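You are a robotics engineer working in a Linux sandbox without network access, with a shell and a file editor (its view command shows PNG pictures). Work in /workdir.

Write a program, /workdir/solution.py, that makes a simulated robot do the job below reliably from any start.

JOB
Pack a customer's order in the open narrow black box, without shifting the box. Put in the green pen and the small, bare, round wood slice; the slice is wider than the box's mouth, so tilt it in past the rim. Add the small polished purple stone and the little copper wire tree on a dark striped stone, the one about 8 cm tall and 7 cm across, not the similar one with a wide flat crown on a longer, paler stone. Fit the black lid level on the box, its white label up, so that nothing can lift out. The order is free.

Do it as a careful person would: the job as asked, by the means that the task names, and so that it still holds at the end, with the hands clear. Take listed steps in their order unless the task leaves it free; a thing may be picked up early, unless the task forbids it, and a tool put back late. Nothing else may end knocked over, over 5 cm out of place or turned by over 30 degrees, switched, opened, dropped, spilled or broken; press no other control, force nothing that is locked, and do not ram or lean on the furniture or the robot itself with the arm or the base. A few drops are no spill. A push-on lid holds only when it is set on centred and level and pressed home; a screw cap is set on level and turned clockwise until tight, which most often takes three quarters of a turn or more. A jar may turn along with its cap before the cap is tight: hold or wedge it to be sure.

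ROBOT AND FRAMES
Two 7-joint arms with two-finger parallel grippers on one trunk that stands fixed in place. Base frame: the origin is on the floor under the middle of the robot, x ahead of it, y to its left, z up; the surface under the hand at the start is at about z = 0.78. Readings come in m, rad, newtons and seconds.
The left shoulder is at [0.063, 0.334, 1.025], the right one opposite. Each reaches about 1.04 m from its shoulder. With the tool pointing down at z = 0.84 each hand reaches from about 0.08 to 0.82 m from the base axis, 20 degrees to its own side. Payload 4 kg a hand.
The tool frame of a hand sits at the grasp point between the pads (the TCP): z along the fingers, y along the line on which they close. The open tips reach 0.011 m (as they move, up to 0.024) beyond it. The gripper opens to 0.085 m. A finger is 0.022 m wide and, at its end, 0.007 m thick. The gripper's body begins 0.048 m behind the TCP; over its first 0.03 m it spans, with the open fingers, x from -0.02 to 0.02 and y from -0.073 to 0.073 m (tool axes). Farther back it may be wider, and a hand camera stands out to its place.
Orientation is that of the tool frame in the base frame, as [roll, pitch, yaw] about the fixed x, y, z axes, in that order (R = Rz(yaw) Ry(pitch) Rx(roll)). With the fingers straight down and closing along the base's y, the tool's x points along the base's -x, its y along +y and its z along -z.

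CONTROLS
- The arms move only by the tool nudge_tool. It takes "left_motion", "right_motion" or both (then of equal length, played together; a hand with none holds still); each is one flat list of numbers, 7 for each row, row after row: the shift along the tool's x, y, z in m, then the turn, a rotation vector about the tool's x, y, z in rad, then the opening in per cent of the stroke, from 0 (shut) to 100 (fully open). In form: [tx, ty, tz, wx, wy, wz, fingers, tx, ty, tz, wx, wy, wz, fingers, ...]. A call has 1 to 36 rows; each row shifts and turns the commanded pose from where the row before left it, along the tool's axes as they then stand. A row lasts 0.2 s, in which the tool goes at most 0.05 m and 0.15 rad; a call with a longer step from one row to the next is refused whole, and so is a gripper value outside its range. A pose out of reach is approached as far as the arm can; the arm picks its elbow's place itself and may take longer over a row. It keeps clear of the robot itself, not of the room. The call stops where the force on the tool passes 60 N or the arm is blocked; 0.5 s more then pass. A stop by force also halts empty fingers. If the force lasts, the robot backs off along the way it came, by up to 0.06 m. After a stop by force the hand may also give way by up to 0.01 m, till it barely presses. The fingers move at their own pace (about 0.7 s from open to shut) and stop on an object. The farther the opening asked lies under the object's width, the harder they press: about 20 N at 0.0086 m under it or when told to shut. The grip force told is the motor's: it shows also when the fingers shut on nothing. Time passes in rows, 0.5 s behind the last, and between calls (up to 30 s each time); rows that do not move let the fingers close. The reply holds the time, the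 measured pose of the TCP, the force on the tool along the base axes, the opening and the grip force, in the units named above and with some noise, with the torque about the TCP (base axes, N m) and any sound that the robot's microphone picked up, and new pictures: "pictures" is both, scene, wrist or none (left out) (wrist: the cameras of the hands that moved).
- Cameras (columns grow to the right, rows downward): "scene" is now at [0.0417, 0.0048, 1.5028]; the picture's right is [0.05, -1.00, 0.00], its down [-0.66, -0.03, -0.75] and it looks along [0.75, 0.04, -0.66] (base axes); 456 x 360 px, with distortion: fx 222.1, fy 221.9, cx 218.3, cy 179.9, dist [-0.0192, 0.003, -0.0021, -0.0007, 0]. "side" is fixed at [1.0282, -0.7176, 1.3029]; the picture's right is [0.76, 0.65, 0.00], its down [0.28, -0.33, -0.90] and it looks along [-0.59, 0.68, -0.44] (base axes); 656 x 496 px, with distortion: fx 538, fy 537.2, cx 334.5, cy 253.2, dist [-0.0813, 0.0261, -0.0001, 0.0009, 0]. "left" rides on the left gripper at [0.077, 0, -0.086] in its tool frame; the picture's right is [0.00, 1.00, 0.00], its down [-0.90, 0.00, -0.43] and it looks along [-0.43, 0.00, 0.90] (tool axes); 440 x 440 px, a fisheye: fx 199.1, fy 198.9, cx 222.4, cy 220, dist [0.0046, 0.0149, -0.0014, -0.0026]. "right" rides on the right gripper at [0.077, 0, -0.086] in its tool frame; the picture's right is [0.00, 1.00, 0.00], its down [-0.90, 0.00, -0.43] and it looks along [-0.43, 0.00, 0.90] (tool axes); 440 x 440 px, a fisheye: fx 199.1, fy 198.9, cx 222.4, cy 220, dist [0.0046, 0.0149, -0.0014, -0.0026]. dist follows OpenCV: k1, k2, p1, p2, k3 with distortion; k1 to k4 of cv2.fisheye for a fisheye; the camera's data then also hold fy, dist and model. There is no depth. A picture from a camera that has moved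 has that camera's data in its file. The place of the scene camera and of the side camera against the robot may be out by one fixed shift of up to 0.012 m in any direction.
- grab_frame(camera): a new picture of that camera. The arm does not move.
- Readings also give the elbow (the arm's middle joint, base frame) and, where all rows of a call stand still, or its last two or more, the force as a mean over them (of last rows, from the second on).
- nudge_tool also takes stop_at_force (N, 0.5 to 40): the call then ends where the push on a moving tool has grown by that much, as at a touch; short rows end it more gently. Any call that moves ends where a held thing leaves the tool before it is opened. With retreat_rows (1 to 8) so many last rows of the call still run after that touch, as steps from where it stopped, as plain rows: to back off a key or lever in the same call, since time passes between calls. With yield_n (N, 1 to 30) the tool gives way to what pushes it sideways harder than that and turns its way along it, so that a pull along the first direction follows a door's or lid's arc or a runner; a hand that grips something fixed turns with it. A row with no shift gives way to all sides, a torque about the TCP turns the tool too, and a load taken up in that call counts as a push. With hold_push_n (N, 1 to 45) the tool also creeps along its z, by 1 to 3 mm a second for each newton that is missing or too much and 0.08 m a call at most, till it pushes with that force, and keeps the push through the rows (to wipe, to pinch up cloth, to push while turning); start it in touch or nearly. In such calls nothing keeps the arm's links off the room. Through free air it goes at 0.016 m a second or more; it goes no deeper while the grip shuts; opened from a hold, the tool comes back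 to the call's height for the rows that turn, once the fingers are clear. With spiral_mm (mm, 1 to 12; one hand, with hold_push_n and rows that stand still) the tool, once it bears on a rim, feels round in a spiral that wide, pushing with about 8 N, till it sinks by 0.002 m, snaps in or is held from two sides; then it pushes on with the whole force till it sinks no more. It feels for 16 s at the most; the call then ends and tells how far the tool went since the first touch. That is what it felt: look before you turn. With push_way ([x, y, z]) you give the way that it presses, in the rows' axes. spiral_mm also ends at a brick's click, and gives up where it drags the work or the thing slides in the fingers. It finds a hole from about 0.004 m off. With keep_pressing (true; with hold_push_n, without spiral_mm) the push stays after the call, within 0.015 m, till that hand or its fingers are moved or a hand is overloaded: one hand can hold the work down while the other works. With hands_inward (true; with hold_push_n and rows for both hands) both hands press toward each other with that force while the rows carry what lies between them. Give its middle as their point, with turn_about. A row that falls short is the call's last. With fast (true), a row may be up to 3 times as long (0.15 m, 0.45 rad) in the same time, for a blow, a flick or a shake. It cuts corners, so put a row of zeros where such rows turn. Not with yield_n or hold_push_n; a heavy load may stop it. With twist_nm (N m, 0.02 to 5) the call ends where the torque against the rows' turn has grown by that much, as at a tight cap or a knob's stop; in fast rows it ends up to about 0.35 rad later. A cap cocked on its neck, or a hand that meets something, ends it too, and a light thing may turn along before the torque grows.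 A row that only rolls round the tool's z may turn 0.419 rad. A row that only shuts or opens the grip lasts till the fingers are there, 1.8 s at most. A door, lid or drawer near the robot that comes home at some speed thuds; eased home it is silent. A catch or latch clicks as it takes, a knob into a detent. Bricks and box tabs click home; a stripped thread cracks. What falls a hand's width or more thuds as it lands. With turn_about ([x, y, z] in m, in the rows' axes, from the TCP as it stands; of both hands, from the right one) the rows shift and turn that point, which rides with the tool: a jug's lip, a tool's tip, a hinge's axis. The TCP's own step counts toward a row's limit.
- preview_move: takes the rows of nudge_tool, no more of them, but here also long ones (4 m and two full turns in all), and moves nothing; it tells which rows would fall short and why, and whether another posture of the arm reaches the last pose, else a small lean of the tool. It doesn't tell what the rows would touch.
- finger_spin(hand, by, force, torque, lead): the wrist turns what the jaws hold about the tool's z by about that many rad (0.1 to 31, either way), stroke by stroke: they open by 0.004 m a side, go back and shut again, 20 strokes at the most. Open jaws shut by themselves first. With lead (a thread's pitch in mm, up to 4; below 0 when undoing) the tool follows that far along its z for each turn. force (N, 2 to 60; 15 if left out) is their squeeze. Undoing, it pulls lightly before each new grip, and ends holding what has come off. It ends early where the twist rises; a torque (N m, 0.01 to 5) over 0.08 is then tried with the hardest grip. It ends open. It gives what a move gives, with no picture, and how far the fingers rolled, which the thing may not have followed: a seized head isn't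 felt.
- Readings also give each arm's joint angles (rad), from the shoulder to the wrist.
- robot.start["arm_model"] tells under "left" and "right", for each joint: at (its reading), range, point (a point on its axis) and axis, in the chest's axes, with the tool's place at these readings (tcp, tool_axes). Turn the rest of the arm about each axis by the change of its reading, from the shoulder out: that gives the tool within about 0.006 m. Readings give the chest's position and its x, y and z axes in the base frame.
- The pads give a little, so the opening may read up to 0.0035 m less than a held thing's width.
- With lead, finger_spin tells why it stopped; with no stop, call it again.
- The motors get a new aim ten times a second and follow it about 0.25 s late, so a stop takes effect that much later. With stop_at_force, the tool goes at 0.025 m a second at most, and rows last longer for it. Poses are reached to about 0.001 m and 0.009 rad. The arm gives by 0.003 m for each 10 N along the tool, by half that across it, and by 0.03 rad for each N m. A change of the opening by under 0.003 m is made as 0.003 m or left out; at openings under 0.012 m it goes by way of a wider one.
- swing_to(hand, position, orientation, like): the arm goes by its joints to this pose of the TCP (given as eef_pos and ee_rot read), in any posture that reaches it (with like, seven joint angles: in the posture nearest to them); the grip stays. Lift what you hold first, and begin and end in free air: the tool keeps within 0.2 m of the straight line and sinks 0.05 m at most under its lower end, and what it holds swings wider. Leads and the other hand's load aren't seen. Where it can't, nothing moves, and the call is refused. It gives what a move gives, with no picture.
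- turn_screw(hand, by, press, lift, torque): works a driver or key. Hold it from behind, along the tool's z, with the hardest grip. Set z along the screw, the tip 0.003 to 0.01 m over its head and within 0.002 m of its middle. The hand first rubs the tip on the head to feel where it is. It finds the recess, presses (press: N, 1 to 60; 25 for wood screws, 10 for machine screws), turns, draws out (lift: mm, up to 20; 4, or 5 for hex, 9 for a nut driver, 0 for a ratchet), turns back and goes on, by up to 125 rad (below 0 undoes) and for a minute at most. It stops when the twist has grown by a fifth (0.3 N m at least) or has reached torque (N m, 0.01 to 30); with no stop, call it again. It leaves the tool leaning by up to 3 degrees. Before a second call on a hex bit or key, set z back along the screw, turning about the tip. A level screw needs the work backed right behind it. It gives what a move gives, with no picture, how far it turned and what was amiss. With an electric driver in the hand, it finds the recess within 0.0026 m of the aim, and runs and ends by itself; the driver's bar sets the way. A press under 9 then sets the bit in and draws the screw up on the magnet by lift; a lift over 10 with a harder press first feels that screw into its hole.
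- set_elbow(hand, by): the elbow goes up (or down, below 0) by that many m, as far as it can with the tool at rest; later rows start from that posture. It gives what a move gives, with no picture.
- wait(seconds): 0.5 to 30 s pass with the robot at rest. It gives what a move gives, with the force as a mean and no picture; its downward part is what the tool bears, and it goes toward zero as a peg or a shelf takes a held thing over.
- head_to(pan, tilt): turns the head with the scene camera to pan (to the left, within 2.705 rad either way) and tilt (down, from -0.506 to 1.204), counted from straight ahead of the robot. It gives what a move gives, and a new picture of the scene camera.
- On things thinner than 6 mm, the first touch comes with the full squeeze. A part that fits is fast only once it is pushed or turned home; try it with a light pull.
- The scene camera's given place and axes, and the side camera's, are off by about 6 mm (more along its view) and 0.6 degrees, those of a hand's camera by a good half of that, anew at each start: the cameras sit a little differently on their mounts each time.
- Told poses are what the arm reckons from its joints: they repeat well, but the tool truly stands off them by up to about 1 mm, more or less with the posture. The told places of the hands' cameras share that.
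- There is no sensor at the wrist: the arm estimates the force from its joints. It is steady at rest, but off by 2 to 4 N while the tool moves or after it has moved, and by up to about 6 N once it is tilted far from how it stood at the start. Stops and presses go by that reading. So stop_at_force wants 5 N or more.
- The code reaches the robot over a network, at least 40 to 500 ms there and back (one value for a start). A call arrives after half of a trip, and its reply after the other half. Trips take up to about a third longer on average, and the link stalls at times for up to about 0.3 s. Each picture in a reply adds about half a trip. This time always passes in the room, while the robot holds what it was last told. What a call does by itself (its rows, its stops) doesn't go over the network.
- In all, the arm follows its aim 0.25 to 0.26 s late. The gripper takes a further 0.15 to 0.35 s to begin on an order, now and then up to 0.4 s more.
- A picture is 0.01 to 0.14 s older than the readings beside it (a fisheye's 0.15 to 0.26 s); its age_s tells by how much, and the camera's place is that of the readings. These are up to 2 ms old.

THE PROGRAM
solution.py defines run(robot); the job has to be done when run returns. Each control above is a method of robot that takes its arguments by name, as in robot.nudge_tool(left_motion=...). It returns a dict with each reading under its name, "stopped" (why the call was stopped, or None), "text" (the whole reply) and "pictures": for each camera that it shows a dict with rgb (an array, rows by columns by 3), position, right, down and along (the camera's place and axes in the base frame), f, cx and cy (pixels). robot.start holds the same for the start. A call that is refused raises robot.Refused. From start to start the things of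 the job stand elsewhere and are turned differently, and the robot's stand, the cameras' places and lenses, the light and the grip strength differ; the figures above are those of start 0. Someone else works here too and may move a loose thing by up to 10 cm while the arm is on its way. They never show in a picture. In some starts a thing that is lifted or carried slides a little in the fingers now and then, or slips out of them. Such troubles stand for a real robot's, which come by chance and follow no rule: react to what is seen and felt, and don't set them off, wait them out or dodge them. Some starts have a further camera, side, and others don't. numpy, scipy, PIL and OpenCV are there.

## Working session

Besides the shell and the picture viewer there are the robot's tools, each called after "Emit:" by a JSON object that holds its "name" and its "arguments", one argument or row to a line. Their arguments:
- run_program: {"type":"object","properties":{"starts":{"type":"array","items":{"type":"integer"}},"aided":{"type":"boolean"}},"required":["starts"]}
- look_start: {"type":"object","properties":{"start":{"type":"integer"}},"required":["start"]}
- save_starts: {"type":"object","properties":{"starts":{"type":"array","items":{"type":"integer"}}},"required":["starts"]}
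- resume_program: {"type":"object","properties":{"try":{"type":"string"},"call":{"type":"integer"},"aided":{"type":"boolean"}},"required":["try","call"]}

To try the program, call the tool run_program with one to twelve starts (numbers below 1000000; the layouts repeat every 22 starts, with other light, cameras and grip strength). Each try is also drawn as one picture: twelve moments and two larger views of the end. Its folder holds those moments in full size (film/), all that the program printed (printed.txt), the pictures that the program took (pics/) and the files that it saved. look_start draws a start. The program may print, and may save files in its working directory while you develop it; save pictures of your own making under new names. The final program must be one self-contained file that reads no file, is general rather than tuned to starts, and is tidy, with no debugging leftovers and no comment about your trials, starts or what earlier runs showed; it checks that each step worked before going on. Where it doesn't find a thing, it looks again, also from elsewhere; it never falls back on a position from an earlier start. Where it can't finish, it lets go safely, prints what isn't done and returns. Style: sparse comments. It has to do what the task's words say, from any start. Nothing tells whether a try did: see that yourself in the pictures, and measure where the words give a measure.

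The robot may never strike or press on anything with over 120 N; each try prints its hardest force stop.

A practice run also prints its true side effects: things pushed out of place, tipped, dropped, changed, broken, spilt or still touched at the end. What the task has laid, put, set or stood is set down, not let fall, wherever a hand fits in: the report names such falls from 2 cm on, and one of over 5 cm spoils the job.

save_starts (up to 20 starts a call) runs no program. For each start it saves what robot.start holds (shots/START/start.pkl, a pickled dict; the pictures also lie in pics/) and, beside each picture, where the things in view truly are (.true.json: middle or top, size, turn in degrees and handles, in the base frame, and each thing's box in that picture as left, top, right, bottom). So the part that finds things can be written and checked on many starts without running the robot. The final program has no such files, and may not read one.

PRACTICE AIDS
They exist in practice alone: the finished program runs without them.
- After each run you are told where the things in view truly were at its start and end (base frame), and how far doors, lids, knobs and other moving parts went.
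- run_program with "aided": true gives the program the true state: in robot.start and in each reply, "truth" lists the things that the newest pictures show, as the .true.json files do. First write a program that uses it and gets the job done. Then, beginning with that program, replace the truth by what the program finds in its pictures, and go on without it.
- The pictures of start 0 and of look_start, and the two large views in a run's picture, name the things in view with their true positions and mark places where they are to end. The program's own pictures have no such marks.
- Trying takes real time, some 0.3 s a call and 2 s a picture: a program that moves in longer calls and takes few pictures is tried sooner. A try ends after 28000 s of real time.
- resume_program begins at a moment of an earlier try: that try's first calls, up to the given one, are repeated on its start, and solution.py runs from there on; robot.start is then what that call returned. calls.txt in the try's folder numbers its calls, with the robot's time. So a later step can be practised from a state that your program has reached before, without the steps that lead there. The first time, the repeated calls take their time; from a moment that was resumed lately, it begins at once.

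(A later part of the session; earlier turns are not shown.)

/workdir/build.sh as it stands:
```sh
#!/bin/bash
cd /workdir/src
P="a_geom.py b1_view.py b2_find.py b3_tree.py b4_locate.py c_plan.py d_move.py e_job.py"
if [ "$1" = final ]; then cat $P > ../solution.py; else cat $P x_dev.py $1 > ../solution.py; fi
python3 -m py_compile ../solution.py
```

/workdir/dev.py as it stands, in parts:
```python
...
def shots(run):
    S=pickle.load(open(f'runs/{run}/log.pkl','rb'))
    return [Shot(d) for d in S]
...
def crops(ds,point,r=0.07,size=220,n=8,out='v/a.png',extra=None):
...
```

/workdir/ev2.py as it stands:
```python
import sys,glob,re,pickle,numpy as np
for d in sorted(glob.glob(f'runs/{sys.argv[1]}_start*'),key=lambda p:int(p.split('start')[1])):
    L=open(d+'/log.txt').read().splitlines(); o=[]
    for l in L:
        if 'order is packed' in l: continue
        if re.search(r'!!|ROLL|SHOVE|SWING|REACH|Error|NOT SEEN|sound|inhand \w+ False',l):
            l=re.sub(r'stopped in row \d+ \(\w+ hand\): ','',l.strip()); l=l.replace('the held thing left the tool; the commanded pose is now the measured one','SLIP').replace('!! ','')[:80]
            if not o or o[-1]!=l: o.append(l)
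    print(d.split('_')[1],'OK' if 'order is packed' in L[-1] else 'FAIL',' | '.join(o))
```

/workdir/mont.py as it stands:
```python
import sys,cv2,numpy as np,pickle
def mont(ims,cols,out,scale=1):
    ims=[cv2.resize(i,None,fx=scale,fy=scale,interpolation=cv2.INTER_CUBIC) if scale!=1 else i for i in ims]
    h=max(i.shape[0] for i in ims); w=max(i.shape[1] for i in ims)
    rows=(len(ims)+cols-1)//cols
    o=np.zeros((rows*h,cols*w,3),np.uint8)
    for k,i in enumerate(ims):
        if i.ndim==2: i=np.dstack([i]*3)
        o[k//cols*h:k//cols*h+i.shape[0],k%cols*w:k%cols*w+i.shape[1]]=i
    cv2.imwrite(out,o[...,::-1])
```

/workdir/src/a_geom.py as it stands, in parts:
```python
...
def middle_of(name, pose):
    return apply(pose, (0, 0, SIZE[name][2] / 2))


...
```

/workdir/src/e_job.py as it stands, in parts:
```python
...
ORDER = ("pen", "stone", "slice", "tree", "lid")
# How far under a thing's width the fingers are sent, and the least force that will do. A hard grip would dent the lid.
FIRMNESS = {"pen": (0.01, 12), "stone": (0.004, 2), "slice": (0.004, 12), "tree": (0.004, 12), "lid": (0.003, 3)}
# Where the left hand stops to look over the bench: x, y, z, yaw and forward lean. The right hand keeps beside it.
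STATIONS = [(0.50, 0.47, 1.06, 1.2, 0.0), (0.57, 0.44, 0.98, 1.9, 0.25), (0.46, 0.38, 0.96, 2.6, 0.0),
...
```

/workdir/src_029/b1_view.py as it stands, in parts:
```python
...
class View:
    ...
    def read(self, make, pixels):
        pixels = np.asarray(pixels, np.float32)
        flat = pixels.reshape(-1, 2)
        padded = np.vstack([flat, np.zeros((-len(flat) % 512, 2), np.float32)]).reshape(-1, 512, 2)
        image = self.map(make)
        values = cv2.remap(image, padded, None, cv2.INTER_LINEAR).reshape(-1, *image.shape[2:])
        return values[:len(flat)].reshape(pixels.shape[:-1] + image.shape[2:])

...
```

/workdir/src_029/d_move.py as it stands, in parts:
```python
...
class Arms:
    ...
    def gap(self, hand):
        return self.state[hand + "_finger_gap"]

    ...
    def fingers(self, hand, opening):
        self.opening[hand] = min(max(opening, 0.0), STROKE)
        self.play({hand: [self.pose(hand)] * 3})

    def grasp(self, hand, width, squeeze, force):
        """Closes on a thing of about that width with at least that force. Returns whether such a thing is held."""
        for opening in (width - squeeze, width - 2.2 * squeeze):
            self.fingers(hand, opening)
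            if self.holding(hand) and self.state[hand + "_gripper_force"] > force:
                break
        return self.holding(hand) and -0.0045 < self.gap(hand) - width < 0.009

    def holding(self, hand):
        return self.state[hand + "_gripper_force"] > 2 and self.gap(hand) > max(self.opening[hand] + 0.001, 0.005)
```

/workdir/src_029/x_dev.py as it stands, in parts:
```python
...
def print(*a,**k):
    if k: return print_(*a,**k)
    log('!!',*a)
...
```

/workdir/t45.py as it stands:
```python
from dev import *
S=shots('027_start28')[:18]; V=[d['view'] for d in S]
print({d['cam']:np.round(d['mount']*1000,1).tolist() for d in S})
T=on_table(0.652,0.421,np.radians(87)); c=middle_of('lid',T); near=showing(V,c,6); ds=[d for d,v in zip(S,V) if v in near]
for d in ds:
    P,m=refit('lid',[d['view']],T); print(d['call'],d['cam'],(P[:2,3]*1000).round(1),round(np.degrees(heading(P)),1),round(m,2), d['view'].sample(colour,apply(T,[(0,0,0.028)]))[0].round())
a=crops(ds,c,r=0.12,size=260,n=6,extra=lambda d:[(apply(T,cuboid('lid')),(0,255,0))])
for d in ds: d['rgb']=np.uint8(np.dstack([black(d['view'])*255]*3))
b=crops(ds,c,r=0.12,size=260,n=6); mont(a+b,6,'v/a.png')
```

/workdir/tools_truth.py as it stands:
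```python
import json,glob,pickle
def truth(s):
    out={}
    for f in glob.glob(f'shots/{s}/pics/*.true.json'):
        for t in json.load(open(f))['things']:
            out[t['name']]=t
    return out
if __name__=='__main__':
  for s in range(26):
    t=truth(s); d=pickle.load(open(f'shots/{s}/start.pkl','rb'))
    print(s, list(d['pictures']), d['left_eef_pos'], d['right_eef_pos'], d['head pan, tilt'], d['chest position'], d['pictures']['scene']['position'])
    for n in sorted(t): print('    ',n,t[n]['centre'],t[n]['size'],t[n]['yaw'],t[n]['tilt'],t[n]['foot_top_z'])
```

```bash
cd /workdir && cat runs/027_start28/log.txt | cut -c1-200; cat dev.py; python3 t45.py
```

```text
 28 survey [ 0.382  0.716 -0.478] {'box': [0.587, -0.048], 'pen': [0.52, -0.164], 'stone': [0.498, -0.362], 'slice': [0.634, -0.388], 'tree': [0.639, -0.139]}
 28 PICK pen left cost 1.1 direct end 1 [ 0.52  -0.164] lean 26 w 10
 30   see pen True true off [0.2, -1.5, 0.0] -0.4° tilt 0/0
 32   see pen True true off [0.5, -2.0, 0.0] 0.4° tilt 0/0
 34   table -0.3
 36   grasp True 0.0087 35.2
 40   inhand pen True q 0.90 gap 0.0087 slid [1, 0, 0] 1° TRUE slide [-1, -2, -1] tilt 26/26
 40   see box True true off [2.3, 1.3, -0.5] -0.1° tilt 0/0
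 41   release pen bottom -1.8 gap 0.0087
 45   see box True true off [-0.6, 1.5, -0.5] -0.3° tilt 0/0
 45   in_box pen True 22 [0.5, -3.4, 9.0]
 45   in ['pen'] pen [1, -3] t0 z[0.784, 0.794] | box [-1, 2] t0 z[0.78, 0.877]
 45 PICK stone right cost 0.0 direct end 1 [ 0.498 -0.362] lean 0 w 22
 48   see stone True true off [-0.8, -0.7, 0.0] -5.6° tilt 0/0
 50   see stone True true off [-1.0, -0.8, 0.0] -2.5° tilt 0/0
 52   table -0.1
 54   grasp True 0.0217 20.7
 56    stop: stopped in row 15 (right hand): the held thing left the tool; the commanded pose is now the measured one
 56 !! stone: stopped in row 15 (right hand): the held thing left the tool; the commanded pose is now the measured one
 56   release stone bottom 62.6 gap 0.0177
 87   see box True true off [0.2, -0.4, -0.5] -0.0° tilt 0/0
 87 survey [ 0.382  0.716 -0.478] {'box': [0.588, -0.049], 'lid': [0.653, 0.42], 'stone': [0.563, -0.231], 'slice': [0.634, -0.388], 'tree': [0.639, -0.139]}
 87 PICK stone right cost 0.3 direct end 1 [ 0.563 -0.231] lean 0 w 22
 89   see stone True true off [-1.1, -0.4, 0.0] -12.7° tilt 0/0
 91   see stone True true off [-1.6, -0.3, 0.0] -9.3° tilt 0/0
 93   table 0.2
 95   grasp True 0.0217 19.9
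 97    stop: stopped in row 7 (right hand): the held thing left the tool; the commanded pose is now the measured one
 97 !! stone: stopped in row 7 (right hand): the held thing left the tool; the commanded pose is now the measured one
 97   release stone bottom 86.4 gap 0.0184
128   see box True true off [-0.1, -0.6, -0.5] 0.3° tilt 0/0
128 survey [ 0.382  0.716 -0.478] {'box': [0.588, -0.048], 'lid': [0.653, 0.42], 'stone': [0.591, -0.155], 'slice': [0.634, -0.388], 'tree': [0.64, -0.14]}
128 PICK stone right cost 3.1 direct end 1 [ 0.591 -0.155] lean 15 w 22
130   see stone True true off [-1.6, -0.5, 0.0] -5.7° tilt 0/0
132   see stone True true off [-1.4, -0.5, 0.0] -8.8° tilt 0/0
134   table 0.3
136   grasp True 0.0207 19.7
137    stop: stopped in row 8 (right hand): the held thing left the tool; the commanded pose is now the measured one
137 !! stone: stopped in row 8 (right hand): the held thing left the tool; the commanded pose is now the measured one
137   release stone bottom 91.7 gap 0.0272
168   see box True true off [0.3, -0.6, -0.5] -0.1° tilt 0/0
168 survey [ 0.382  0.716 -0.478] {'box': [0.588, -0.048], 'lid': [0.653, 0.42], 'stone': [0.46, -0.185], 'slice': [0.634, -0.388], 'tree': [0.639, -0.139]}
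168 PICK stone left cost 0.3 direct end 1 [ 0.46  -0.185] lean 0 w 22
170   see stone True true off [1.6, 0.6, 0.0] -0.1° tilt 180/0
172   see stone True true off [1.3, 0.9, 0.0] -2.7° tilt 180/0
174   table -0.4
176   grasp True 0.022 20.3
179   inhand stone True q 0.73 gap 0.0220 slid [0, 0, 0] 0° TRUE slide [0, 0, -1] tilt 159/20
179   see box True true off [0.2, 1.7, -0.5] -0.3° tilt 0/0
180   release stone bottom 13.9 gap 0.022
184   see box True true off [0.6, 1.4, -0.5] -0.4° tilt 0/0
184   in_box stone True 48 [47.6, 2.7, 15.0]
184   in ['pen', 'stone'] pen [0, -5] t18 z[0.782, 0.795] | box [1, 1] t0 z[0.78, 0.877] | stone [48, 3] t144 z[0.779, 0.81]
184 PICK slice left cost 2.1 direct end 1 [ 0.634 -0.388] lean 50 w 68
186   see slice True true off [0.3, 0.3, 0.0] 19.0° tilt 0/0
188   see slice True true off [0.6, 0.4, 0.0] 19.0° tilt 0/0
191   grasp True 0.0676 20.5
195   inhand slice True q 0.67 gap 0.0676 slid [1, 0, 0] 0° TRUE slide [-1, 2, 0] tilt 57/57
195   see box True true off [0.4, 0.5, -0.5] -0.5° tilt 0/0
196   release slice bottom 4.4 gap 0.0676
200   see box True true off [0.0, 1.1, -0.5] -0.4° tilt 0/0
200   in_box slice True 28 [28.0, 0.9, 31.0]
200   in ['pen', 'slice', 'stone'] pen [2, 8] t36 z[0.781, 0.796] | box [0, 1] t0 z[0.78, 0.877] | slice [28, 1] t41 z[0.779, 0.844] | stone [49, 7] t148 z[0.779, 0.809]
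202   see box True true off [0.4, 1.3, -0.5] -0.4° tilt 0/0
202   in_box slice True 28 [28.4, 1.1, 31.0]
202 PICK tree right cost 1.3 via end 1 [ 0.639 -0.139] lean 30 w 45
205   see tree True true off [-2.1, 0.2, 0.5] -0.2° tilt 0/0
207   see tree True true off [-2.6, 0.2, 0.5] -0.7° tilt 0/0
210   grasp True 0.0448 20.5
215   release tree bottom 0.4 gap 0.0448
220   see box True true off [-1.0, -0.5, -0.5] -0.5° tilt 0/0
220   in_box slice True 29 [27.0, -0.8, 31.0]
220 PICK tree right cost 0.0 direct end 1 [0.532 0.08 ] lean 0 w 65
222   see tree True true off [1.4, -1.2, 0.5] 0.5° tilt 0/0
224   see tree True true off [1.4, -1.2, 0.5] -0.2° tilt 0/0
227   grasp True 0.0652 20.5
231   inhand tree True q 0.88 gap 0.0644 slid [2, 0, -2] 2° TRUE slide [-1, 0, 1] tilt 8/9
231   see box True true off [0.8, -1.7, -0.5] -0.5° tilt 0/0
232   release tree bottom 10.8 gap 0.0644
236   see box True true off [-0.8, -1.1, -0.5] -0.5° tilt 0/0
236   in_box tree True -47 [-45.6, -7.3, 46.0]
236   in ['pen', 'slice', 'stone', 'tree'] pen [3, 7] t38 z[0.78, 0.797] | box [-1, -1] t0 z[0.78, 0.877] | slice [28, -1] t40 z[0.778, 0.844] | tree [-46, -7] t9 z[0.782, 0.871] | stone [49, 5] t144 
239   see box True true off [-0.6, 1.7, -0.5] -0.3° tilt 0/0
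239 PICK lid left cost 3.7 direct end 1 [0.653 0.42 ] lean 0 w 75
241   see lid True true off [0.7, 0.4, 0.0] -0.5° tilt 0/0
243   see lid True true off [0.5, 0.1, 0.0] -0.3° tilt 0/0
246   grasp True 0.0745 6.0
251   inhand lid True q 0.82 gap 0.0745 slid [-1, 0, 11] 0° TRUE slide [0, 0, 11] tilt 0/0
253   inhand lid True q 0.86 gap 0.0749 slid [-1, 0, 9] 0° TRUE slide [-1, -1, 10] tilt 0/0
253   release lid bottom 72.2 gap 0.0749
264   pressed
264   on q 0.94 ['lid', 'pen', 'slice', 'stone', 'tree'] pen [4, 8] t38 z[0.78, 0.797] | box [1, -1] t0 z[0.78, 0.877] | slice [30, 0] t40 z[0.778, 0.844] | tree [-44, -7] t9 z[0.782, 0.871] | stone [
265 !! The order is packed and the lid is on.
import pickle,glob,time,os,sys
from mont import mont
for f in ['a_geom','b1_view','b2_find','b3_tree','b4_locate','c_plan']:
    if os.path.exists(f'src/{f}.py'): exec(compile(open(f'src/{f}.py').read(),f'src/{f}.py','exec'))
from tools_truth import truth
NAMES={'black packing box':'box','black packing box lid':'lid','pen':'pen','tumbled amethyst':'stone','small wood slice':'slice','little copper tree':'tree'}
SURVEYS={int(p.split('start')[1][:-8]):p for p in glob.glob('runs/01[34]_start*/log.pkl')}
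def true_poses(s):
    return {NAMES[n]:on_table(*t['centre'][:2],np.radians(t['yaw']+(90 if 'box' in n else 0))) for n,t in truth(s%22).items() if n in NAMES}
def survey(s,cal=True):
    S=pickle.load(open(SURVEYS[s],'rb')); m={h:np.zeros(6) for h in SHOULDER}
    if cal and os.path.exists(f'cal/{s}.npy'):
        c=np.load(f'cal/{s}.npy'); m['left'][:]=c[0]; m['right'][:]=c[1]
    return [View(d,d['tool'],d['gap'],m[d['cam']]) for d in S],m
def err(T,U,period=2*np.pi):
    d=(inverse(U)@T); a=(heading(d)+period/2)%period-period/2
    return np.round([d[0,3]*1000,d[1,3]*1000,np.degrees(a)],1)
def shots(run):
    S=pickle.load(open(f'runs/{run}/log.pkl','rb'))
    return [Shot(d) for d in S]
class Shot(dict):
    def __missing__(d,k):
        if k!='view': raise KeyError(k)
        return View(d,d['tool'],d['gap'],d['mount'])
def show(ds,n=4,out='v/a.png',scale=1,draw=True):
    ims=[]
    for d in ds:
        im=cv2.resize(d['rgb'],None,fx=scale,fy=scale,interpolation=cv2.INTER_CUBIC); v=d['view']
        if draw and d['load'] in LOOKS:
            for p in v.project(apply(v.tool@d['held'],LOOKS[d['load']].corners)): cv2.circle(im,tuple(((p+.5)*scale).astype(int)),1,(255,0,255),-1)
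        cv2.putText(im,'%d %s'%(d['call'],d['by']),(4,14),0,0.45,(255,255,0),1); ims.append(im)
    mont(ims,n,out)
def crops(ds,point,r=0.07,size=220,n=8,out='v/a.png',extra=None):
    ims=[]
    for d in ds:
        v=d['view']; p=point(d) if callable(point) else np.array(point); c=v.project(p); s=r*v.focal[0]/np.linalg.norm(p-v.pose[:3,3]); k=size/2/s
        im=cv2.warpAffine(d['rgb'],np.array([[k,0,size/2-k*c[0]],[0,k,size/2-k*c[1]]]),(size,size),flags=cv2.INTER_CUBIC)
        for q,col in (extra(d) if extra else []):
            for x in v.project(q): cv2.circle(im,tuple(((x-c)*k+size/2).astype(int)),1,col,-1)
        cv2.putText(im,'%d'%d['call'],(4,14),0,0.45,(255,255,0),1); ims.append(im)
    mont(ims,n,out); return ims
import json
from PIL import Image
def _cam_in_tool():
    d=shots('029_start32')[0]; return inverse(d['tool'])@d['view'].told
def pic_views(run,gaps={},cal=True):
    C=_cam_in_tool(); m={h:np.zeros(6) for h in SHOULDER}; V={}
    for f in sorted(glob.glob(f'runs/{run}/pics/*.json')):
        n,h=os.path.basename(f)[:-5].split('_'); n=int(n)
        if n==0 or h not in m: continue
        p=json.load(open(f)); p['rgb']=np.array(Image.open(f[:-4]+'png').convert('RGB'))
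        v=View(p,None,gaps.get(n,STROKE),m[h]); v.tool=v.told@inverse(C); V[n]=v
    if cal: calibrate([V[k] for k in sorted(V)[:18]],m)
    return V
{'left': [-1.6, -0.2, -1.9, 1.4, -3.3, -5.5], 'right': [-0.5, 0.4, 1.3, -5.1, 1.0, 3.5]}
2 left [662.3 419.6] 87.5 0.12 [[93. 81. 77.]]
5 left [659.3 422.8] 87.6 0.05 [[97. 83. 78.]]
8 left [660.8 418.8] 87.7 0.03 [[104.  90.  85.]]
11 left [652.9 421.1] 87.7 0.28 [[103.  92.  86.]]
14 left [661.1 418.4] 87.4 0.07 [[96. 82. 78.]]
17 left [659.5 420. ] 88.0 0.09 [[81. 70. 65.]]
```

```bash
cd /workdir && ./build.sh && echo ok
```

```text
ok
```

Emit:
{"name": "run_program", "arguments": {
  "starts": [100,101,104,6,7,13,18,21],
  "aided": true
}}

```text
start 100: the program ran to its end; ended at 362 s after 169 calls; force stops 0; side effects: none; picture: runs/035_start100/film.png
truly, at the start (base frame, m): pen middle [0.434, -0.168, 0.785], turned 17.0 degrees; black packing box middle [0.438, 0.058, 0.828], turned -133.0 degrees; small wood slice middle [0.588, -0.223, 0.787], turned 43.0 degrees; little copper tree middle [0.59, 0.043, 0.82], turned -60.0 degrees; tumbled amethyst middle [0.446, -0.283, 0.787], turned -150.0 degrees; black packing box lid middle [0.592, 0.438, 0.794], turned 90.0 degrees
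truly, at the end (base frame, m): pen middle [0.434, 0.048, 0.788], turned -46.0 degrees; black packing box middle [0.439, 0.06, 0.828], turned -134.0 degrees; small wood slice middle [0.417, 0.079, 0.81], turned -153.0 degrees; little copper tree middle [0.473, 0.034, 0.83], turned 108.0 degrees; tumbled amethyst middle [0.393, 0.108, 0.794], turned -142.0 degrees; black packing box lid middle [0.438, 0.06, 0.866], turned 46.0 degrees

start 101: the program ran to its end; ended at 317 s after 134 calls; force stops 0; side effects: none; picture: runs/035_start101/film.png
truly, at the start (base frame, m): pen middle [0.427, -0.39, 0.785], turned -83.0 degrees; black packing box middle [0.586, -0.017, 0.828], turned 80.0 degrees; small wood slice middle [0.442, -0.237, 0.787], turned -23.0 degrees; little copper tree middle [0.617, 0.182, 0.82], turned 29.0 degrees; tumbled amethyst middle [0.62, -0.319, 0.787], turned 75.0 degrees; black packing box lid middle [0.416, 0.251, 0.794], turned 176.0 degrees
truly, at the end (base frame, m): pen middle [0.589, -0.03, 0.788], turned -22.0 degrees; black packing box middle [0.586, -0.016, 0.828], turned 79.0 degrees; small wood slice middle [0.617, -0.027, 0.815], turned -180.0 degrees; little copper tree middle [0.554, -0.003, 0.832], turned -24.0 degrees; tumbled amethyst middle [0.637, -0.031, 0.793], turned -131.0 degrees; black packing box lid middle [0.586, -0.015, 0.866], turned 79.0 degrees

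start 104: the program ran to its end; ended at 355 s after 151 calls; force stops 0; side effects: none; picture: runs/035_start104/film.png
truly, at the start (base frame, m): pen middle [0.535, -0.051, 0.785], turned -177.0 degrees; black packing box middle [0.501, 0.087, 0.828], turned 166.0 degrees; small wood slice middle [0.661, 0.067, 0.787], turned -100.0 degrees; little copper tree middle [0.811, 0.096, 0.82], turned -90.0 degrees; tumbled amethyst middle [0.675, -0.091, 0.787], turned 141.0 degrees; black packing box lid middle [0.532, 0.271, 0.794], turned 60.0 degrees
truly, at the end (base frame, m): pen middle [0.489, 0.087, 0.788], turned 64.0 degrees; black packing box middle [0.501, 0.085, 0.828], turned 166.0 degrees; small wood slice middle [0.508, 0.113, 0.81], turned 2.0 degrees; little copper tree middle [0.5, 0.044, 0.827], turned 42.0 degrees; tumbled amethyst middle [0.499, 0.146, 0.791], turned 164.0 degrees; black packing box lid middle [0.502, 0.084, 0.866], turned -14.0 degrees

start 6: the program ran to its end; ended at 570 s after 268 calls; force stops 0; side effects: none; picture: runs/035_start6/film.png
truly, at the start (base frame, m): pen middle [0.519, -0.165, 0.785], turned 155.0 degrees; black packing box middle [0.588, -0.049, 0.828], turned -92.0 degrees; small wood slice middle [0.633, -0.39, 0.787], turned -161.0 degrees; little copper tree middle [0.639, -0.141, 0.82], turned 97.0 degrees; tumbled amethyst middle [0.497, -0.363, 0.787], turned 163.0 degrees; black packing box lid middle [0.652, 0.421, 0.794], turned -3.0 degrees
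truly, at the end (base frame, m): pen middle [0.593, -0.041, 0.789], turned 160.0 degrees; black packing box middle [0.589, -0.049, 0.828], turned -92.0 degrees; small wood slice middle [0.618, -0.05, 0.81], turned 156.0 degrees; little copper tree middle [0.542, -0.053, 0.826], turned -33.0 degrees; tumbled amethyst middle [0.641, -0.038, 0.791], turned -88.0 degrees; black packing box lid middle [0.589, -0.049, 0.866], turned 88.0 degrees

start 7: the program ran to its end; ended at 330 s after 141 calls; force stops 0; side effects: none; picture: runs/035_start7/film.png
truly, at the start (base frame, m): pen middle [0.499, 0.093, 0.785], turned -36.0 degrees; black packing box middle [0.625, -0.027, 0.828], turned 6.0 degrees; small wood slice middle [0.424, -0.241, 0.787], turned 102.0 degrees; little copper tree middle [0.761, 0.046, 0.82], turned -90.0 degrees; tumbled amethyst middle [0.547, -0.026, 0.787], turned 81.0 degrees; black packing box lid middle [0.597, 0.283, 0.794], turned -153.0 degrees; trailing bead plant middle [0.753, 0.253, 0.837], turned -90.0 degrees
truly, at the end (base frame, m): pen middle [0.619, -0.023, 0.788], turned -106.0 degrees; black packing box middle [0.622, -0.025, 0.828], turned 6.0 degrees; small wood slice middle [0.625, 0.013, 0.816], turned 65.0 degrees; little copper tree middle [0.633, -0.064, 0.828], turned 65.0 degrees; tumbled amethyst middle [0.598, -0.006, 0.794], turned 105.0 degrees; black packing box lid middle [0.622, -0.026, 0.866], turned -174.0 degrees

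start 13: the program ran to its end; ended at 320 s after 133 calls; force stops 0; side effects: none; picture: runs/035_start13/film.png
truly, at the start (base frame, m): pen middle [0.427, -0.39, 0.785], turned -83.0 degrees; black packing box middle [0.586, -0.017, 0.828], turned 79.0 degrees; small wood slice middle [0.442, -0.237, 0.787], turned -23.0 degrees; little copper tree middle [0.617, 0.182, 0.82], turned 29.0 degrees; tumbled amethyst middle [0.62, -0.319, 0.787], turned 75.0 degrees; black packing box lid middle [0.416, 0.251, 0.794], turned 176.0 degrees; jade carving middle [0.77, -0.408, 0.854], turned -90.0 degrees; bead lavender pot middle [0.757, -0.327, 0.833], turned -90.0 degrees; amber chip tree middle [0.794, -0.269, 0.862], turned -90.0 degrees; garnet chip tree middle [0.762, -0.191, 0.821], turned -90.0 degrees; white pitted pebble middle [0.768, -0.409, 0.822], turned -90.0 degrees
truly, at the end (base frame, m): pen middle [0.591, -0.031, 0.788], turned -19.0 degrees; black packing box middle [0.59, -0.017, 0.828], turned 79.0 degrees; small wood slice middle [0.62, -0.024, 0.811], turned -175.0 degrees; little copper tree middle [0.556, -0.005, 0.832], turned -26.0 degrees; tumbled amethyst middle [0.644, -0.025, 0.791], turned -102.0 degrees; black packing box lid middle [0.59, -0.018, 0.866], turned 79.0 degrees

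start 18: the program ran to its end; ended at 709 s after 357 calls; force stops 0; side effects: none; picture: runs/035_start18/film.png
truly, at the start (base frame, m): pen middle [0.469, -0.121, 0.785], turned -55.0 degrees; black packing box middle [0.494, 0.118, 0.828], turned -147.0 degrees; small wood slice middle [0.525, -0.25, 0.787], turned 157.0 degrees; little copper tree middle [0.581, -0.098, 0.82], turned -176.0 degrees; tumbled amethyst middle [0.445, -0.397, 0.787], turned 151.0 degrees; black packing box lid middle [0.435, 0.319, 0.794], turned 44.0 degrees; flat copper tree middle [0.708, 0.139, 0.821], turned -90.0 degrees; trailing bead plant middle [0.703, 0.253, 0.837], turned -90.0 degrees; small bead plant middle [0.692, -0.036, 0.815], turned -90.0 degrees; lime bead wisteria middle [0.812, 0.106, 0.85], turned -90.0 degrees; bronze bead tree middle [0.798, 0.013, 0.82], turned -90.0 degrees; black chip tree middle [0.776, -0.087, 0.838], turned -90.0 degrees; garnet chip tree middle [0.712, -0.141, 0.821], turned -90.0 degrees; mixed chip tree middle [0.81, 0.233, 0.843], turned -90.0 degrees
truly, at the end (base frame, m): pen middle [0.489, 0.109, 0.79], turned -65.0 degrees; black packing box middle [0.494, 0.118, 0.828], turned -147.0 degrees; small wood slice middle [0.473, 0.15, 0.809], turned 113.0 degrees; little copper tree middle [0.522, 0.086, 0.83], turned 92.0 degrees; tumbled amethyst middle [0.399, -0.225, 0.79], turned -160.0 degrees; black packing box lid middle [0.435, 0.319, 0.794], turned 44.0 degrees; tree pendant in its resin mould middle [0.705, 0.605, 0.786], turned -90.0 degrees

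start 21: the program ran to its end; ended at 302 s after 126 calls; force stops 0; side effects: none; picture: runs/035_start21/film.png
truly, at the start (base frame, m): pen middle [0.45, -0.247, 0.785], turned 18.0 degrees; black packing box middle [0.4, 0.026, 0.828], turned 109.0 degrees; small wood slice middle [0.434, -0.384, 0.787], turned 179.0 degrees; little copper tree middle [0.598, 0.038, 0.82], turned -97.0 degrees; tumbled amethyst middle [0.517, -0.126, 0.787], turned 40.0 degrees; black packing box lid middle [0.501, 0.438, 0.794], turned 49.0 degrees
truly, at the end (base frame, m): pen middle [0.398, 0.038, 0.79], turned 11.0 degrees; black packing box middle [0.399, 0.027, 0.828], turned 109.0 degrees; small wood slice middle [0.371, 0.018, 0.811], turned -155.0 degrees; little copper tree middle [0.43, 0.031, 0.831], turned -179.0 degrees; tumbled amethyst middle [0.336, 0.002, 0.794], turned -46.0 degrees; black packing box lid middle [0.4, 0.027, 0.866], turned -71.0 degrees; tree pendant in its resin mould middle [0.705, 0.605, 0.786], turned -90.0 degrees
truly, parts that move: bead scale tare button slides from 0 (shut) to 2 (open) mm: -0 at the start, -0 to -0 on the way, -0 at the end
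```

```bash
cd /workdir && python3 ev2.py 035; echo; cut -c1-220 runs/035_start18/log.txt
```

```text
start6 OK 58 stone: SLIP | 98 stone: the fingers missed the stone | 189 tree: SLIP
start7 OK 
start13 OK 
start18 FAIL 55 stone: SLIP | 96 stone: the fingers missed the stone | 137 stone: the fingers missed the stone | 172 stone: the stone is not where it was | 212 stone: the fingers missed the stone | 252 stone: the fingers missed the stone | 292 stone: the fingers missed the stone | 357 Not done: stone, lid
start21 OK 
start100 OK 39 pen: SLIP
start101 OK 
start104 OK 87 tree: the tree has moved

 28 survey [ 0.332  0.668 -0.432] {'box': [0.494, 0.117], 'lid': [0.436, 0.319], 'pen': [0.471, -0.122], 'stone': [0.446, -0.399], 'slice': [0.527, -0.251], 'tree': [0.582, -0.099]}
 28 PICK pen right cost 0.2 direct end 1 [ 0.471 -0.122] lean 26 w 10
 30   see pen True true off [-1.8, -1.5, 0.0] -1.8° tilt 0/0
 32   see pen True true off [-1.6, -1.3, 0.0] -0.2° tilt 0/0
 34   table -0.1
 36   grasp True 0.01 34.6
 40   inhand pen True q 0.75 gap 0.0100 slid [0, -1, 0] 0° TRUE slide [-1, 0, -1] tilt 49/26
 40   see box True true off [0.4, -0.3, -0.5] -0.4° tilt 0/0
 41   release pen bottom -0.7 gap 0.01
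 45   see box True true off [0.7, -0.5, -0.5] -0.5° tilt 0/0
 45   in_box pen True -4 [-5.1, 7.0, 10.0]
 45   in ['pen'] pen [-5, 7] t54 z[0.782, 0.798] | box [1, 0] t0 z[0.78, 0.877]
 45 PICK stone right cost 0.3 direct end 1 [ 0.446 -0.399] lean 15 w 22
 47   see stone True true off [0.6, 0.5, 0.0] -4.3° tilt 0/0
 49   see stone True true off [1.7, -1.2, 0.0] 0.7° tilt 0/0
 51   table -0.3
 53   grasp True 0.0216 20.3
 55    stop: stopped in row 15 (right hand): the held thing left the tool; the commanded pose is now the measured one
 55 !! stone: stopped in row 15 (right hand): the held thing left the tool; the commanded pose is now the measured one
 55   release stone bottom 17.5 gap 0.0184
 87   see box True true off [0.2, -0.6, -0.5] -0.1° tilt 0/0
 87 survey [ 0.332  0.668 -0.432] {'box': [0.494, 0.117], 'lid': [0.436, 0.319], 'stone': [0.456, -0.15], 'slice': [0.527, -0.251], 'tree': [0.582, -0.099]}
 87 PICK stone left cost 0.0 direct end 1 [ 0.456 -0.15 ] lean 0 w 22
 89   see stone True true off [-3.2, -0.0, 3.0] 1.5° tilt 106/0
 91   see stone True true off [-3.1, -0.6, 3.0] 2.7° tilt 106/0
 93   table -0.9
 96    stop: stopped in row 2 (left hand): the held thing left the tool; the commanded pose is now the measured one
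 96   grasp False 0.018 1.8
 96 !! stone: the fingers missed the stone
128   see box True true off [-0.2, -0.7, -0.5] -0.2° tilt 0/0
128 survey [ 0.332  0.668 -0.432] {'box': [0.493, 0.118], 'lid': [0.436, 0.319], 'stone': [0.458, -0.153], 'slice': [0.527, -0.251], 'tree': [0.582, -0.098]}
128 PICK stone right cost 0.0 direct end 1 [ 0.458 -0.153] lean 0 w 22
130   see stone True true off [0.9, 2.1, 3.0] -0.2° tilt 106/0
132   see stone True true off [2.2, 2.0, 3.0] 8.7° tilt 106/0
134   table -0.5
137    stop: stopped in row 2 (right hand): the held thing left the tool; the commanded pose is now the measured one
137   grasp False 0.014 1.7
137 !! stone: the fingers missed the stone
168   see box True true off [0.4, 0.2, -0.5] -0.1° tilt 0/0
168 survey [ 0.332  0.668 -0.432] {'box': [0.494, 0.118], 'lid': [0.436, 0.319], 'stone': [0.458, -0.157], 'slice': [0.527, -0.251], 'tree': [0.582, -0.099]}
168 PICK stone left cost 0.0 direct end 1 [ 0.458 -0.157] lean 0 w 22
170   see stone True true off [0.5, -0.1, 3.0] -3.0° tilt 106/0
172   see stone False true off [-83.7, -10.4, 3.0] -3.0° tilt 106/0
172 !! stone: the stone is not where it was
203   see box True true off [0.8, -0.5, -0.5] -0.2° tilt 0/0
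203 survey [ 0.332  0.668 -0.432] {'box': [0.494, 0.117], 'lid': [0.436, 0.319], 'stone': [0.397, -0.217], 'slice': [0.527, -0.251], 'tree': [0.582, -0.098]}
203 PICK stone right cost 0.3 direct end 1 [ 0.397 -0.217] lean 15 w 22
205   see stone True true off [2.8, 1.2, 3.0] 10.2° tilt 106/0
207   see stone True true off [2.8, 1.5, 3.0] 4.0° tilt 106/0
209   table -0.3
212   grasp False 0.014 1.9
212 !! stone: the fingers missed the stone
243   see box True true off [-0.0, -0.6, -0.5] -0.2° tilt 0/0
243 survey [ 0.332  0.668 -0.432] {'box': [0.493, 0.118], 'lid': [0.436, 0.319], 'stone': [0.398, -0.22], 'slice': [0.527, -0.251], 'tree': [0.582, -0.099]}
243 PICK stone left cost 0.3 direct end 1 [ 0.398 -0.22 ] lean 15 w 22
245   see stone True true off [-2.4, -1.3, 3.0] 11.7° tilt 106/0
247   see stone True true off [-1.8, -1.0, 3.0] 8.4° tilt 106/0
249   table -0.7
252   grasp False 0.014 2.4
252 !! stone: the fingers missed the stone
283   see box True true off [0.9, -0.6, -0.5] -0.2° tilt 0/0
283 survey [ 0.332  0.668 -0.432] {'box': [0.494, 0.117], 'lid': [0.436, 0.319], 'stone': [0.398, -0.223], 'slice': [0.527, -0.251], 'tree': [0.582, -0.098]}
283 PICK stone left cost 0.3 direct end 1 [ 0.398 -0.223] lean 15 w 22
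285   see stone True true off [-1.2, -1.3, 3.0] 2.9° tilt 106/0
287   see stone True true off [-0.3, -0.6, 3.0] 3.6° tilt 106/0
289   table 0.0
292    stop: stopped in row 2 (left hand): the held thing left the tool; the commanded pose is now the measured one
292   grasp False 0.014 2.9
292 !! stone: the fingers missed the stone
323   see box True true off [0.1, -0.6, -0.5] -0.2° tilt 0/0
323 survey [ 0.332  0.668 -0.432] {'box': [0.494, 0.118], 'lid': [0.436, 0.319], 'stone': [0.399, -0.225], 'slice': [0.527, -0.251], 'tree': [0.582, -0.099]}
323 PICK slice right cost 1.1 direct end 1 [ 0.527 -0.251] lean 55 w 68
325   see slice True true off [-1.8, 0.3, 0.0] -23.0° tilt 0/0
327   see slice True true off [-1.7, 1.0, 0.0] -23.0° tilt 0/0
330   grasp True 0.068 20.9
334   inhand slice True q 0.37 gap 0.0680 slid [0, 0, 0] 0° TRUE slide [0, -1, 1] tilt 62/62
334   see box True true off [1.2, 0.7, -0.5] -0.6° tilt 0/0
335   release slice bottom 4.0 gap 0.068
339   see box True true off [0.2, -0.7, -0.5] -0.6° tilt 0/0
339   in_box slice True 36 [38.5, -0.9, 29.0]
339   in ['pen', 'slice'] pen [-6, 7] t54 z[0.782, 0.798] | box [0, -1] t0 z[0.78, 0.877] | slice [38, -1] t38 z[0.778, 0.84]
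341   see box True true off [0.4, -0.5, -0.5] -0.6° tilt 0/0
341   in_box slice True 36 [38.7, -0.7, 29.0]
341 PICK tree right cost 0.1 direct end 1 [ 0.582 -0.099] lean 0 w 65
343   see tree True true off [0.6, -1.4, 0.5] -0.6° tilt 0/0
345   see tree True true off [0.6, -1.3, 0.5] -0.1° tilt 0/0
348   grasp True 0.0652 20.1
351   inhand tree True q 0.85 gap 0.0652 slid [2, 1, 0] 4° TRUE slide [0, 0, 0] tilt 9/9
351   see box True true off [0.7, 0.7, -0.5] -0.8° tilt 0/0
352   release tree bottom 11.7 gap 0.0652
356   see box True true off [0.2, -0.8, -0.5] -0.5° tilt 0/0
356   in_box tree True -46 [-41.9, -6.5, 50.0]
356   in ['pen', 'slice', 'tree'] pen [-5, 8] t34 z[0.781, 0.799] | box [0, -1] t0 z[0.78, 0.877] | slice [38, -1] t38 z[0.779, 0.84] | tree [-42, -6] t13 z[0.782, 0.877]
357 !! Not done: stone, lid
```

```bash
cd /workdir && grep -E '^ ?(93|94|95|96|135|136|137|210|211|212|250|251|252|290|291|292) ' runs/035_start18/trace.txt | cut -c1-150; cat > t46.py <<'E'
from dev import *
S=shots('035_start18'); ds=[d for d in S if d['by']=='pick' and 88<d['call']<290]
crops(ds,lambda d:np.array(d['truth']['stone']['centre']) if 'stone' in d['truth'] else middle_of('stone',d['things']['stone']),r=0.035,size=220,n=6)
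for d in ds: print(d['call'],d['truth'].get('stone'))
E
python3 t46.py | cut -c1-260
```

```text
 93 nudge t191.5 l rows 6 f45.0 pos [0.4573, -0.148, 0.8015] gap 0.0452 grip 0.0 F [0.4, 0.7, 1.0] q [0.73, 1.0, -0.33, 1.1, 0.31, 1.09, 1.37] stopped
 94 nudge t192.8 l rows 3 f45.0 pos [0.4573, -0.1481, 0.8048] gap 0.0452 grip 0.1 F [-0.1, 0.8, 0.2] q [0.73, 0.99, -0.33, 1.1, 0.31, 1.09, 1.37]
 95 nudge t194.4 l rows 2 f18.0 pos [0.4573, -0.148, 0.8047] gap 0.0184 grip 0.0 F [-0.1, 0.9, 0.3] q [0.73, 0.99, -0.33, 1.1, 0.31, 1.1, 1.37]
 96 nudge t196.2 l rows 2 f13.2 pos [0.4573, -0.1482, 0.8051] gap 0.0180 grip 1.8 F [-0.2, 1.1, 0.2] q [0.73, 0.99, -0.33, 1.1, 0.31, 1.09, 1.37] stop
135 nudge t269.3 r rows 3 f45.0 pos [0.4568, -0.1556, 0.8051] gap 0.0452 grip 0.0 F [-0.6, -0.4, -0.1] q [0.28, 0.64, -0.19, 1.87, 0.19, 0.65, -0.01]
136 nudge t271.0 r rows 2 f18.0 pos [0.4567, -0.1556, 0.8051] gap 0.0184 grip 0.1 F [-0.6, -0.6, 0.2] q [0.28, 0.64, -0.19, 1.87, 0.19, 0.65, -0.01]
137 nudge t272.9 r rows 2 f13.2 pos [0.4561, -0.1554, 0.8056] gap 0.0140 grip 1.7 F [1.3, -0.5, 0.8] q [0.28, 0.63, -0.19, 1.87, 0.19, 0.65, -0.01] st
210 nudge t406.9 r rows 3 f45.0 pos [0.4004, -0.2162, 0.8071] gap 0.0452 grip 0.1 F [0.4, -1.4, -0.5] q [0.28, 0.65, -0.12, 1.86, 0.14, 0.89, 0.05]
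211 nudge t408.3 r rows 2 f18.0 pos [0.4003, -0.2162, 0.807] gap 0.0184 grip 0.1 F [0.4, -1.4, -0.7] q [0.28, 0.65, -0.12, 1.86, 0.14, 0.89, 0.05]
212 nudge t409.8 r rows 2 f13.2 pos [0.4004, -0.2162, 0.8072] gap 0.0140 grip 1.9 F [0.3, -1.4, -0.1] q [0.28, 0.65, -0.12, 1.86, 0.14, 0.9, 0.05]
250 nudge t481.3 l rows 3 f45.0 pos [0.3959, -0.2208, 0.8072] gap 0.0448 grip 0.0 F [0.0, 0.4, 0.2] q [0.96, 1.06, -0.46, 1.01, 0.71, 1.22, 1.26]
251 nudge t482.8 l rows 2 f18.0 pos [0.3959, -0.2208, 0.807] gap 0.0180 grip 0.0 F [0.2, 0.9, -0.1] q [0.96, 1.07, -0.46, 1.01, 0.71, 1.23, 1.26]
252 nudge t484.2 l rows 2 f13.2 pos [0.3959, -0.2209, 0.8073] gap 0.0140 grip 2.4 F [0.2, 0.4, 0.7] q [0.96, 1.07, -0.46, 1.0, 0.71, 1.23, 1.26]
290 nudge t558.6 l rows 3 f45.0 pos [0.3943, -0.224, 0.8038] gap 0.0448 grip 0.1 F [0.7, 1.4, -0.7] q [1.13, 1.01, -0.04, 1.03, 0.33, 1.09, -1.64]
291 nudge t564.5 l rows 2 f18.0 pos [0.3942, -0.2244, 0.8059] gap 0.0180 grip 0.1 F [0.6, 2.0, 2.9] q [1.13, 1.01, -0.04, 1.03, 0.33, 1.1, -1.64]
292 nudge t566.9 l rows 2 f13.2 pos [0.3938, -0.224, 0.806] gap 0.0140 grip 2.9 F [0.7, 1.5, -0.2] q [1.14, 1.01, -0.03, 1.03, 0.33, 1.1, -1.64] stopp
89 {'name': 'tumbled amethyst', 'centre': [0.455, -0.15, 0.79], 'size': [0.028, 0.022, 0.014], 'yaw': -137.0, 'tilt': 106, 'foot_top_z': [0.777, 0.803], 'call': 89}
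91 {'name': 'tumbled amethyst', 'centre': [0.455, -0.15, 0.79], 'size': [0.028, 0.022, 0.014], 'yaw': -137.0, 'tilt': 106, 'foot_top_z': [0.777, 0.803], 'call': 91}
130 {'name': 'tumbled amethyst', 'centre': [0.457, -0.152, 0.79], 'size': [0.028, 0.022, 0.014], 'yaw': -138.0, 'tilt': 106, 'foot_top_z': [0.777, 0.803], 'call': 130}
132 {'name': 'tumbled amethyst', 'centre': [0.457, -0.152, 0.79], 'size': [0.028, 0.022, 0.014], 'yaw': -138.0, 'tilt': 106, 'foot_top_z': [0.777, 0.803], 'call': 132}
170 {'name': 'tumbled amethyst', 'centre': [0.459, -0.157, 0.79], 'size': [0.028, 0.022, 0.014], 'yaw': -146.0, 'tilt': 106, 'foot_top_z': [0.777, 0.803], 'call': 170}
172 {'name': 'tumbled amethyst', 'centre': [0.398, -0.216, 0.79], 'size': [0.028, 0.022, 0.014], 'yaw': -146.0, 'tilt': 106, 'foot_top_z': [0.777, 0.803], 'call': 172}
205 {'name': 'tumbled amethyst', 'centre': [0.398, -0.216, 0.79], 'size': [0.028, 0.022, 0.014], 'yaw': -146.0, 'tilt': 106, 'foot_top_z': [0.777, 0.803], 'call': 205}
207 {'name': 'tumbled amethyst', 'centre': [0.398, -0.216, 0.79], 'size': [0.028, 0.022, 0.014], 'yaw': -146.0, 'tilt': 106, 'foot_top_z': [0.777, 0.803], 'call': 207}
245 {'name': 'tumbled amethyst', 'centre': [0.399, -0.22, 0.79], 'size': [0.028, 0.022, 0.014], 'yaw': -149.0, 'tilt': 106, 'foot_top_z': [0.777, 0.803], 'call': 245}
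247 {'name': 'tumbled amethyst', 'centre': [0.399, -0.22, 0.79], 'size': [0.028, 0.022, 0.014], 'yaw': -149.0, 'tilt': 106, 'foot_top_z': [0.777, 0.803], 'call': 247}
285 {'name': 'tumbled amethyst', 'centre': [0.399, -0.223, 0.79], 'size': [0.028, 0.022, 0.014], 'yaw': -157.0, 'tilt': 106, 'foot_top_z': [0.777, 0.803], 'call': 285}
287 {'name': 'tumbled amethyst', 'centre': [0.399, -0.223, 0.79], 'size': [0.028, 0.022, 0.014], 'yaw': -157.0, 'tilt': 106, 'foot_top_z': [0.777, 0.803], 'call': 287}
```

View /workdir/v/a.png

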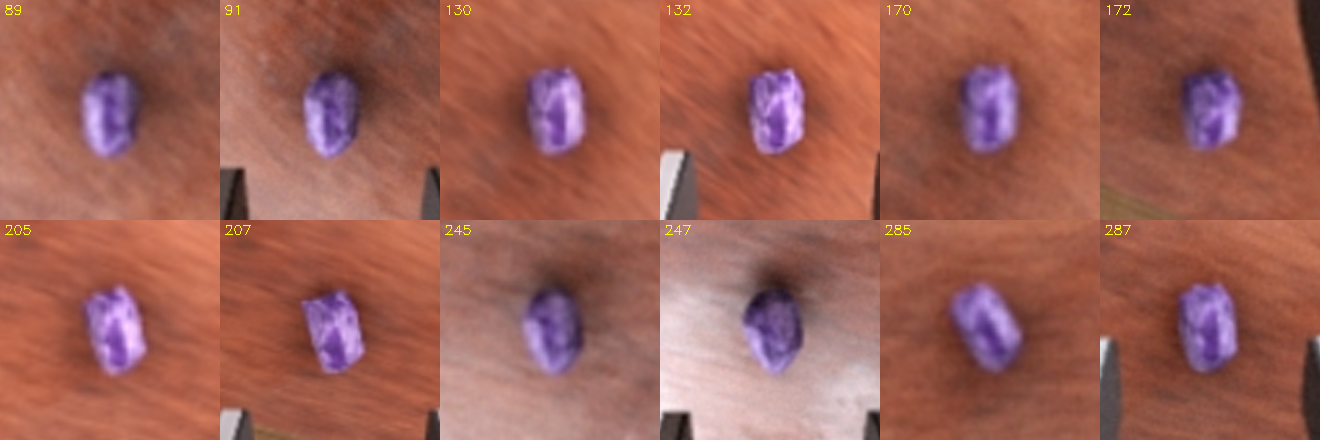

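```bash
cd /workdir && python3 - <<'E'
import re
p='src/e_job.py'; s=open(p).read()
old=s[s.index('# How far under'):s.index('# Where the left hand stops')]
new='''# How far under a thing's width the fingers are sent, step by step, and the least force that will do.
# The stone is much narrower when it stands on its edge; a hard grip would dent the lid.
FIRMNESS = {"pen": ((0.01, 0.01), 12), "stone": ((0.004, 0.009, 0.014, 0.022), 12), "slice": ((0.004, 0.009), 12),
            "tree": ((0.004, 0.009), 12), "lid": ((0.003, 0.0066), 3)}
'''
s=s.replace(old,new); open(p,'w').write(s)
p='src/d_move.py'; s=open(p).read()
old=s[s.index('    def grasp('):s.index('    def holding(')]
new='''    def grasp(self, hand, width, squeezes, force):
        """Closes on a thing of about that width with at least that force. Returns whether such a thing is held."""
        for squeeze in squeezes:
            self.fingers(hand, width - squeeze)
            if self.holding(hand) and self.state[hand + "_gripper_force"] > force:
                break
        return self.holding(hand) and -max(squeezes[-1] / 2, 0.0045) < self.gap(hand) - width < 0.009

'''
s=s.replace(old,new); open(p,'w').write(s)
p='src/b4_locate.py'; s=open(p).read()
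print(s[:300])
E
./build.sh; grep -n "grasp\|ENOUGH" src/[a-e]*.py; grep -h "grasp True" runs/0[23]*/log.txt | awk '{print $4,$5}' | sort -n | awk '{k=sprintf("%.2f",$1); n[k]++; if(!(k in mn)||$2<mn[k])mn[k]=$2; if($2>mx[k])mx[k]=$2} END{for(k in n)print k,n[k],mn[k],mx[k]}' | sort -n
```

```text
# ---------------------------------------------------------------- locating

ENOUGH = {"box": 0.55, "lid": 0.62, "pen": 0.5, "stone": 0.45, "slice": 0.55, "tree": 0.6, "fallen tree": 0.52}
# Fits count a turn as the shift that it gives at this radius.
LEVER = 0.035


def fit(name, views, place, sl
src/b4_locate.py:5:ENOUGH = {"box": 0.55, "lid": 0.62, "pen": 0.5, "stone": 0.45, "slice": 0.55, "tree": 0.6, "fallen tree": 0.52}
src/b4_locate.py:42:    return place(move), quality * likeness(name, near, place(move)) - ENOUGH[name if upright(pose) else "fallen tree"]
src/b4_locate.py:85:            if quality > ENOUGH[self.name] + 0.15 * (len(swings) > 1):
src/b4_locate.py:88:        return seen if quality > 0.85 * ENOUGH[self.name] else None
src/d_move.py:104:    def grasp(self, hand, width, squeezes, force):
src/e_job.py:188:        if not arms.grasp(hand, grip.width, *FIRMNESS[name]):
0.01 85 19.5 44.5
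0.02 71 3.5 21.2
0.03 5 17.5 20.5
0.04 69 16.2 38.4
0.05 26 16.6 21.7
0.06 6 17.0 21.5
0.07 292 3.8 32.1
```

Emit:
{"name": "resume_program", "arguments": {
  "try": "035_start18",
  "call": 87,
  "aided": true
}}

```text
start 18: the program ran to its end; ended at 448 s after 120 calls; force stops 0; side effects: none; picture: runs/036_start18/film.png
truly, at the start (base frame, m): pen middle [0.469, -0.121, 0.785], turned -55.0 degrees; black packing box middle [0.494, 0.118, 0.828], turned -147.0 degrees; small wood slice middle [0.525, -0.25, 0.787], turned 157.0 degrees; little copper tree middle [0.581, -0.098, 0.82], turned -176.0 degrees; tumbled amethyst middle [0.445, -0.397, 0.787], turned 151.0 degrees; black packing box lid middle [0.435, 0.319, 0.794], turned 44.0 degrees; flat copper tree middle [0.708, 0.139, 0.821], turned -90.0 degrees; trailing bead plant middle [0.703, 0.253, 0.837], turned -90.0 degrees; small bead plant middle [0.692, -0.036, 0.815], turned -90.0 degrees; lime bead wisteria middle [0.812, 0.106, 0.85], turned -90.0 degrees; bronze bead tree middle [0.798, 0.013, 0.82], turned -90.0 degrees; black chip tree middle [0.776, -0.087, 0.838], turned -90.0 degrees; garnet chip tree middle [0.712, -0.141, 0.821], turned -90.0 degrees; mixed chip tree middle [0.81, 0.233, 0.843], turned -90.0 degrees
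truly, at the end (base frame, m): pen middle [0.475, 0.108, 0.788], turned -60.0 degrees; black packing box middle [0.494, 0.123, 0.828], turned -147.0 degrees; small wood slice middle [0.476, 0.141, 0.816], turned 102.0 degrees; little copper tree middle [0.519, 0.092, 0.826], turned 103.0 degrees; tumbled amethyst middle [0.477, 0.185, 0.797], turned 72.0 degrees; black packing box lid middle [0.494, 0.123, 0.866], turned 33.0 degrees; tree pendant in its resin mould middle [0.705, 0.605, 0.786], turned -90.0 degrees
```

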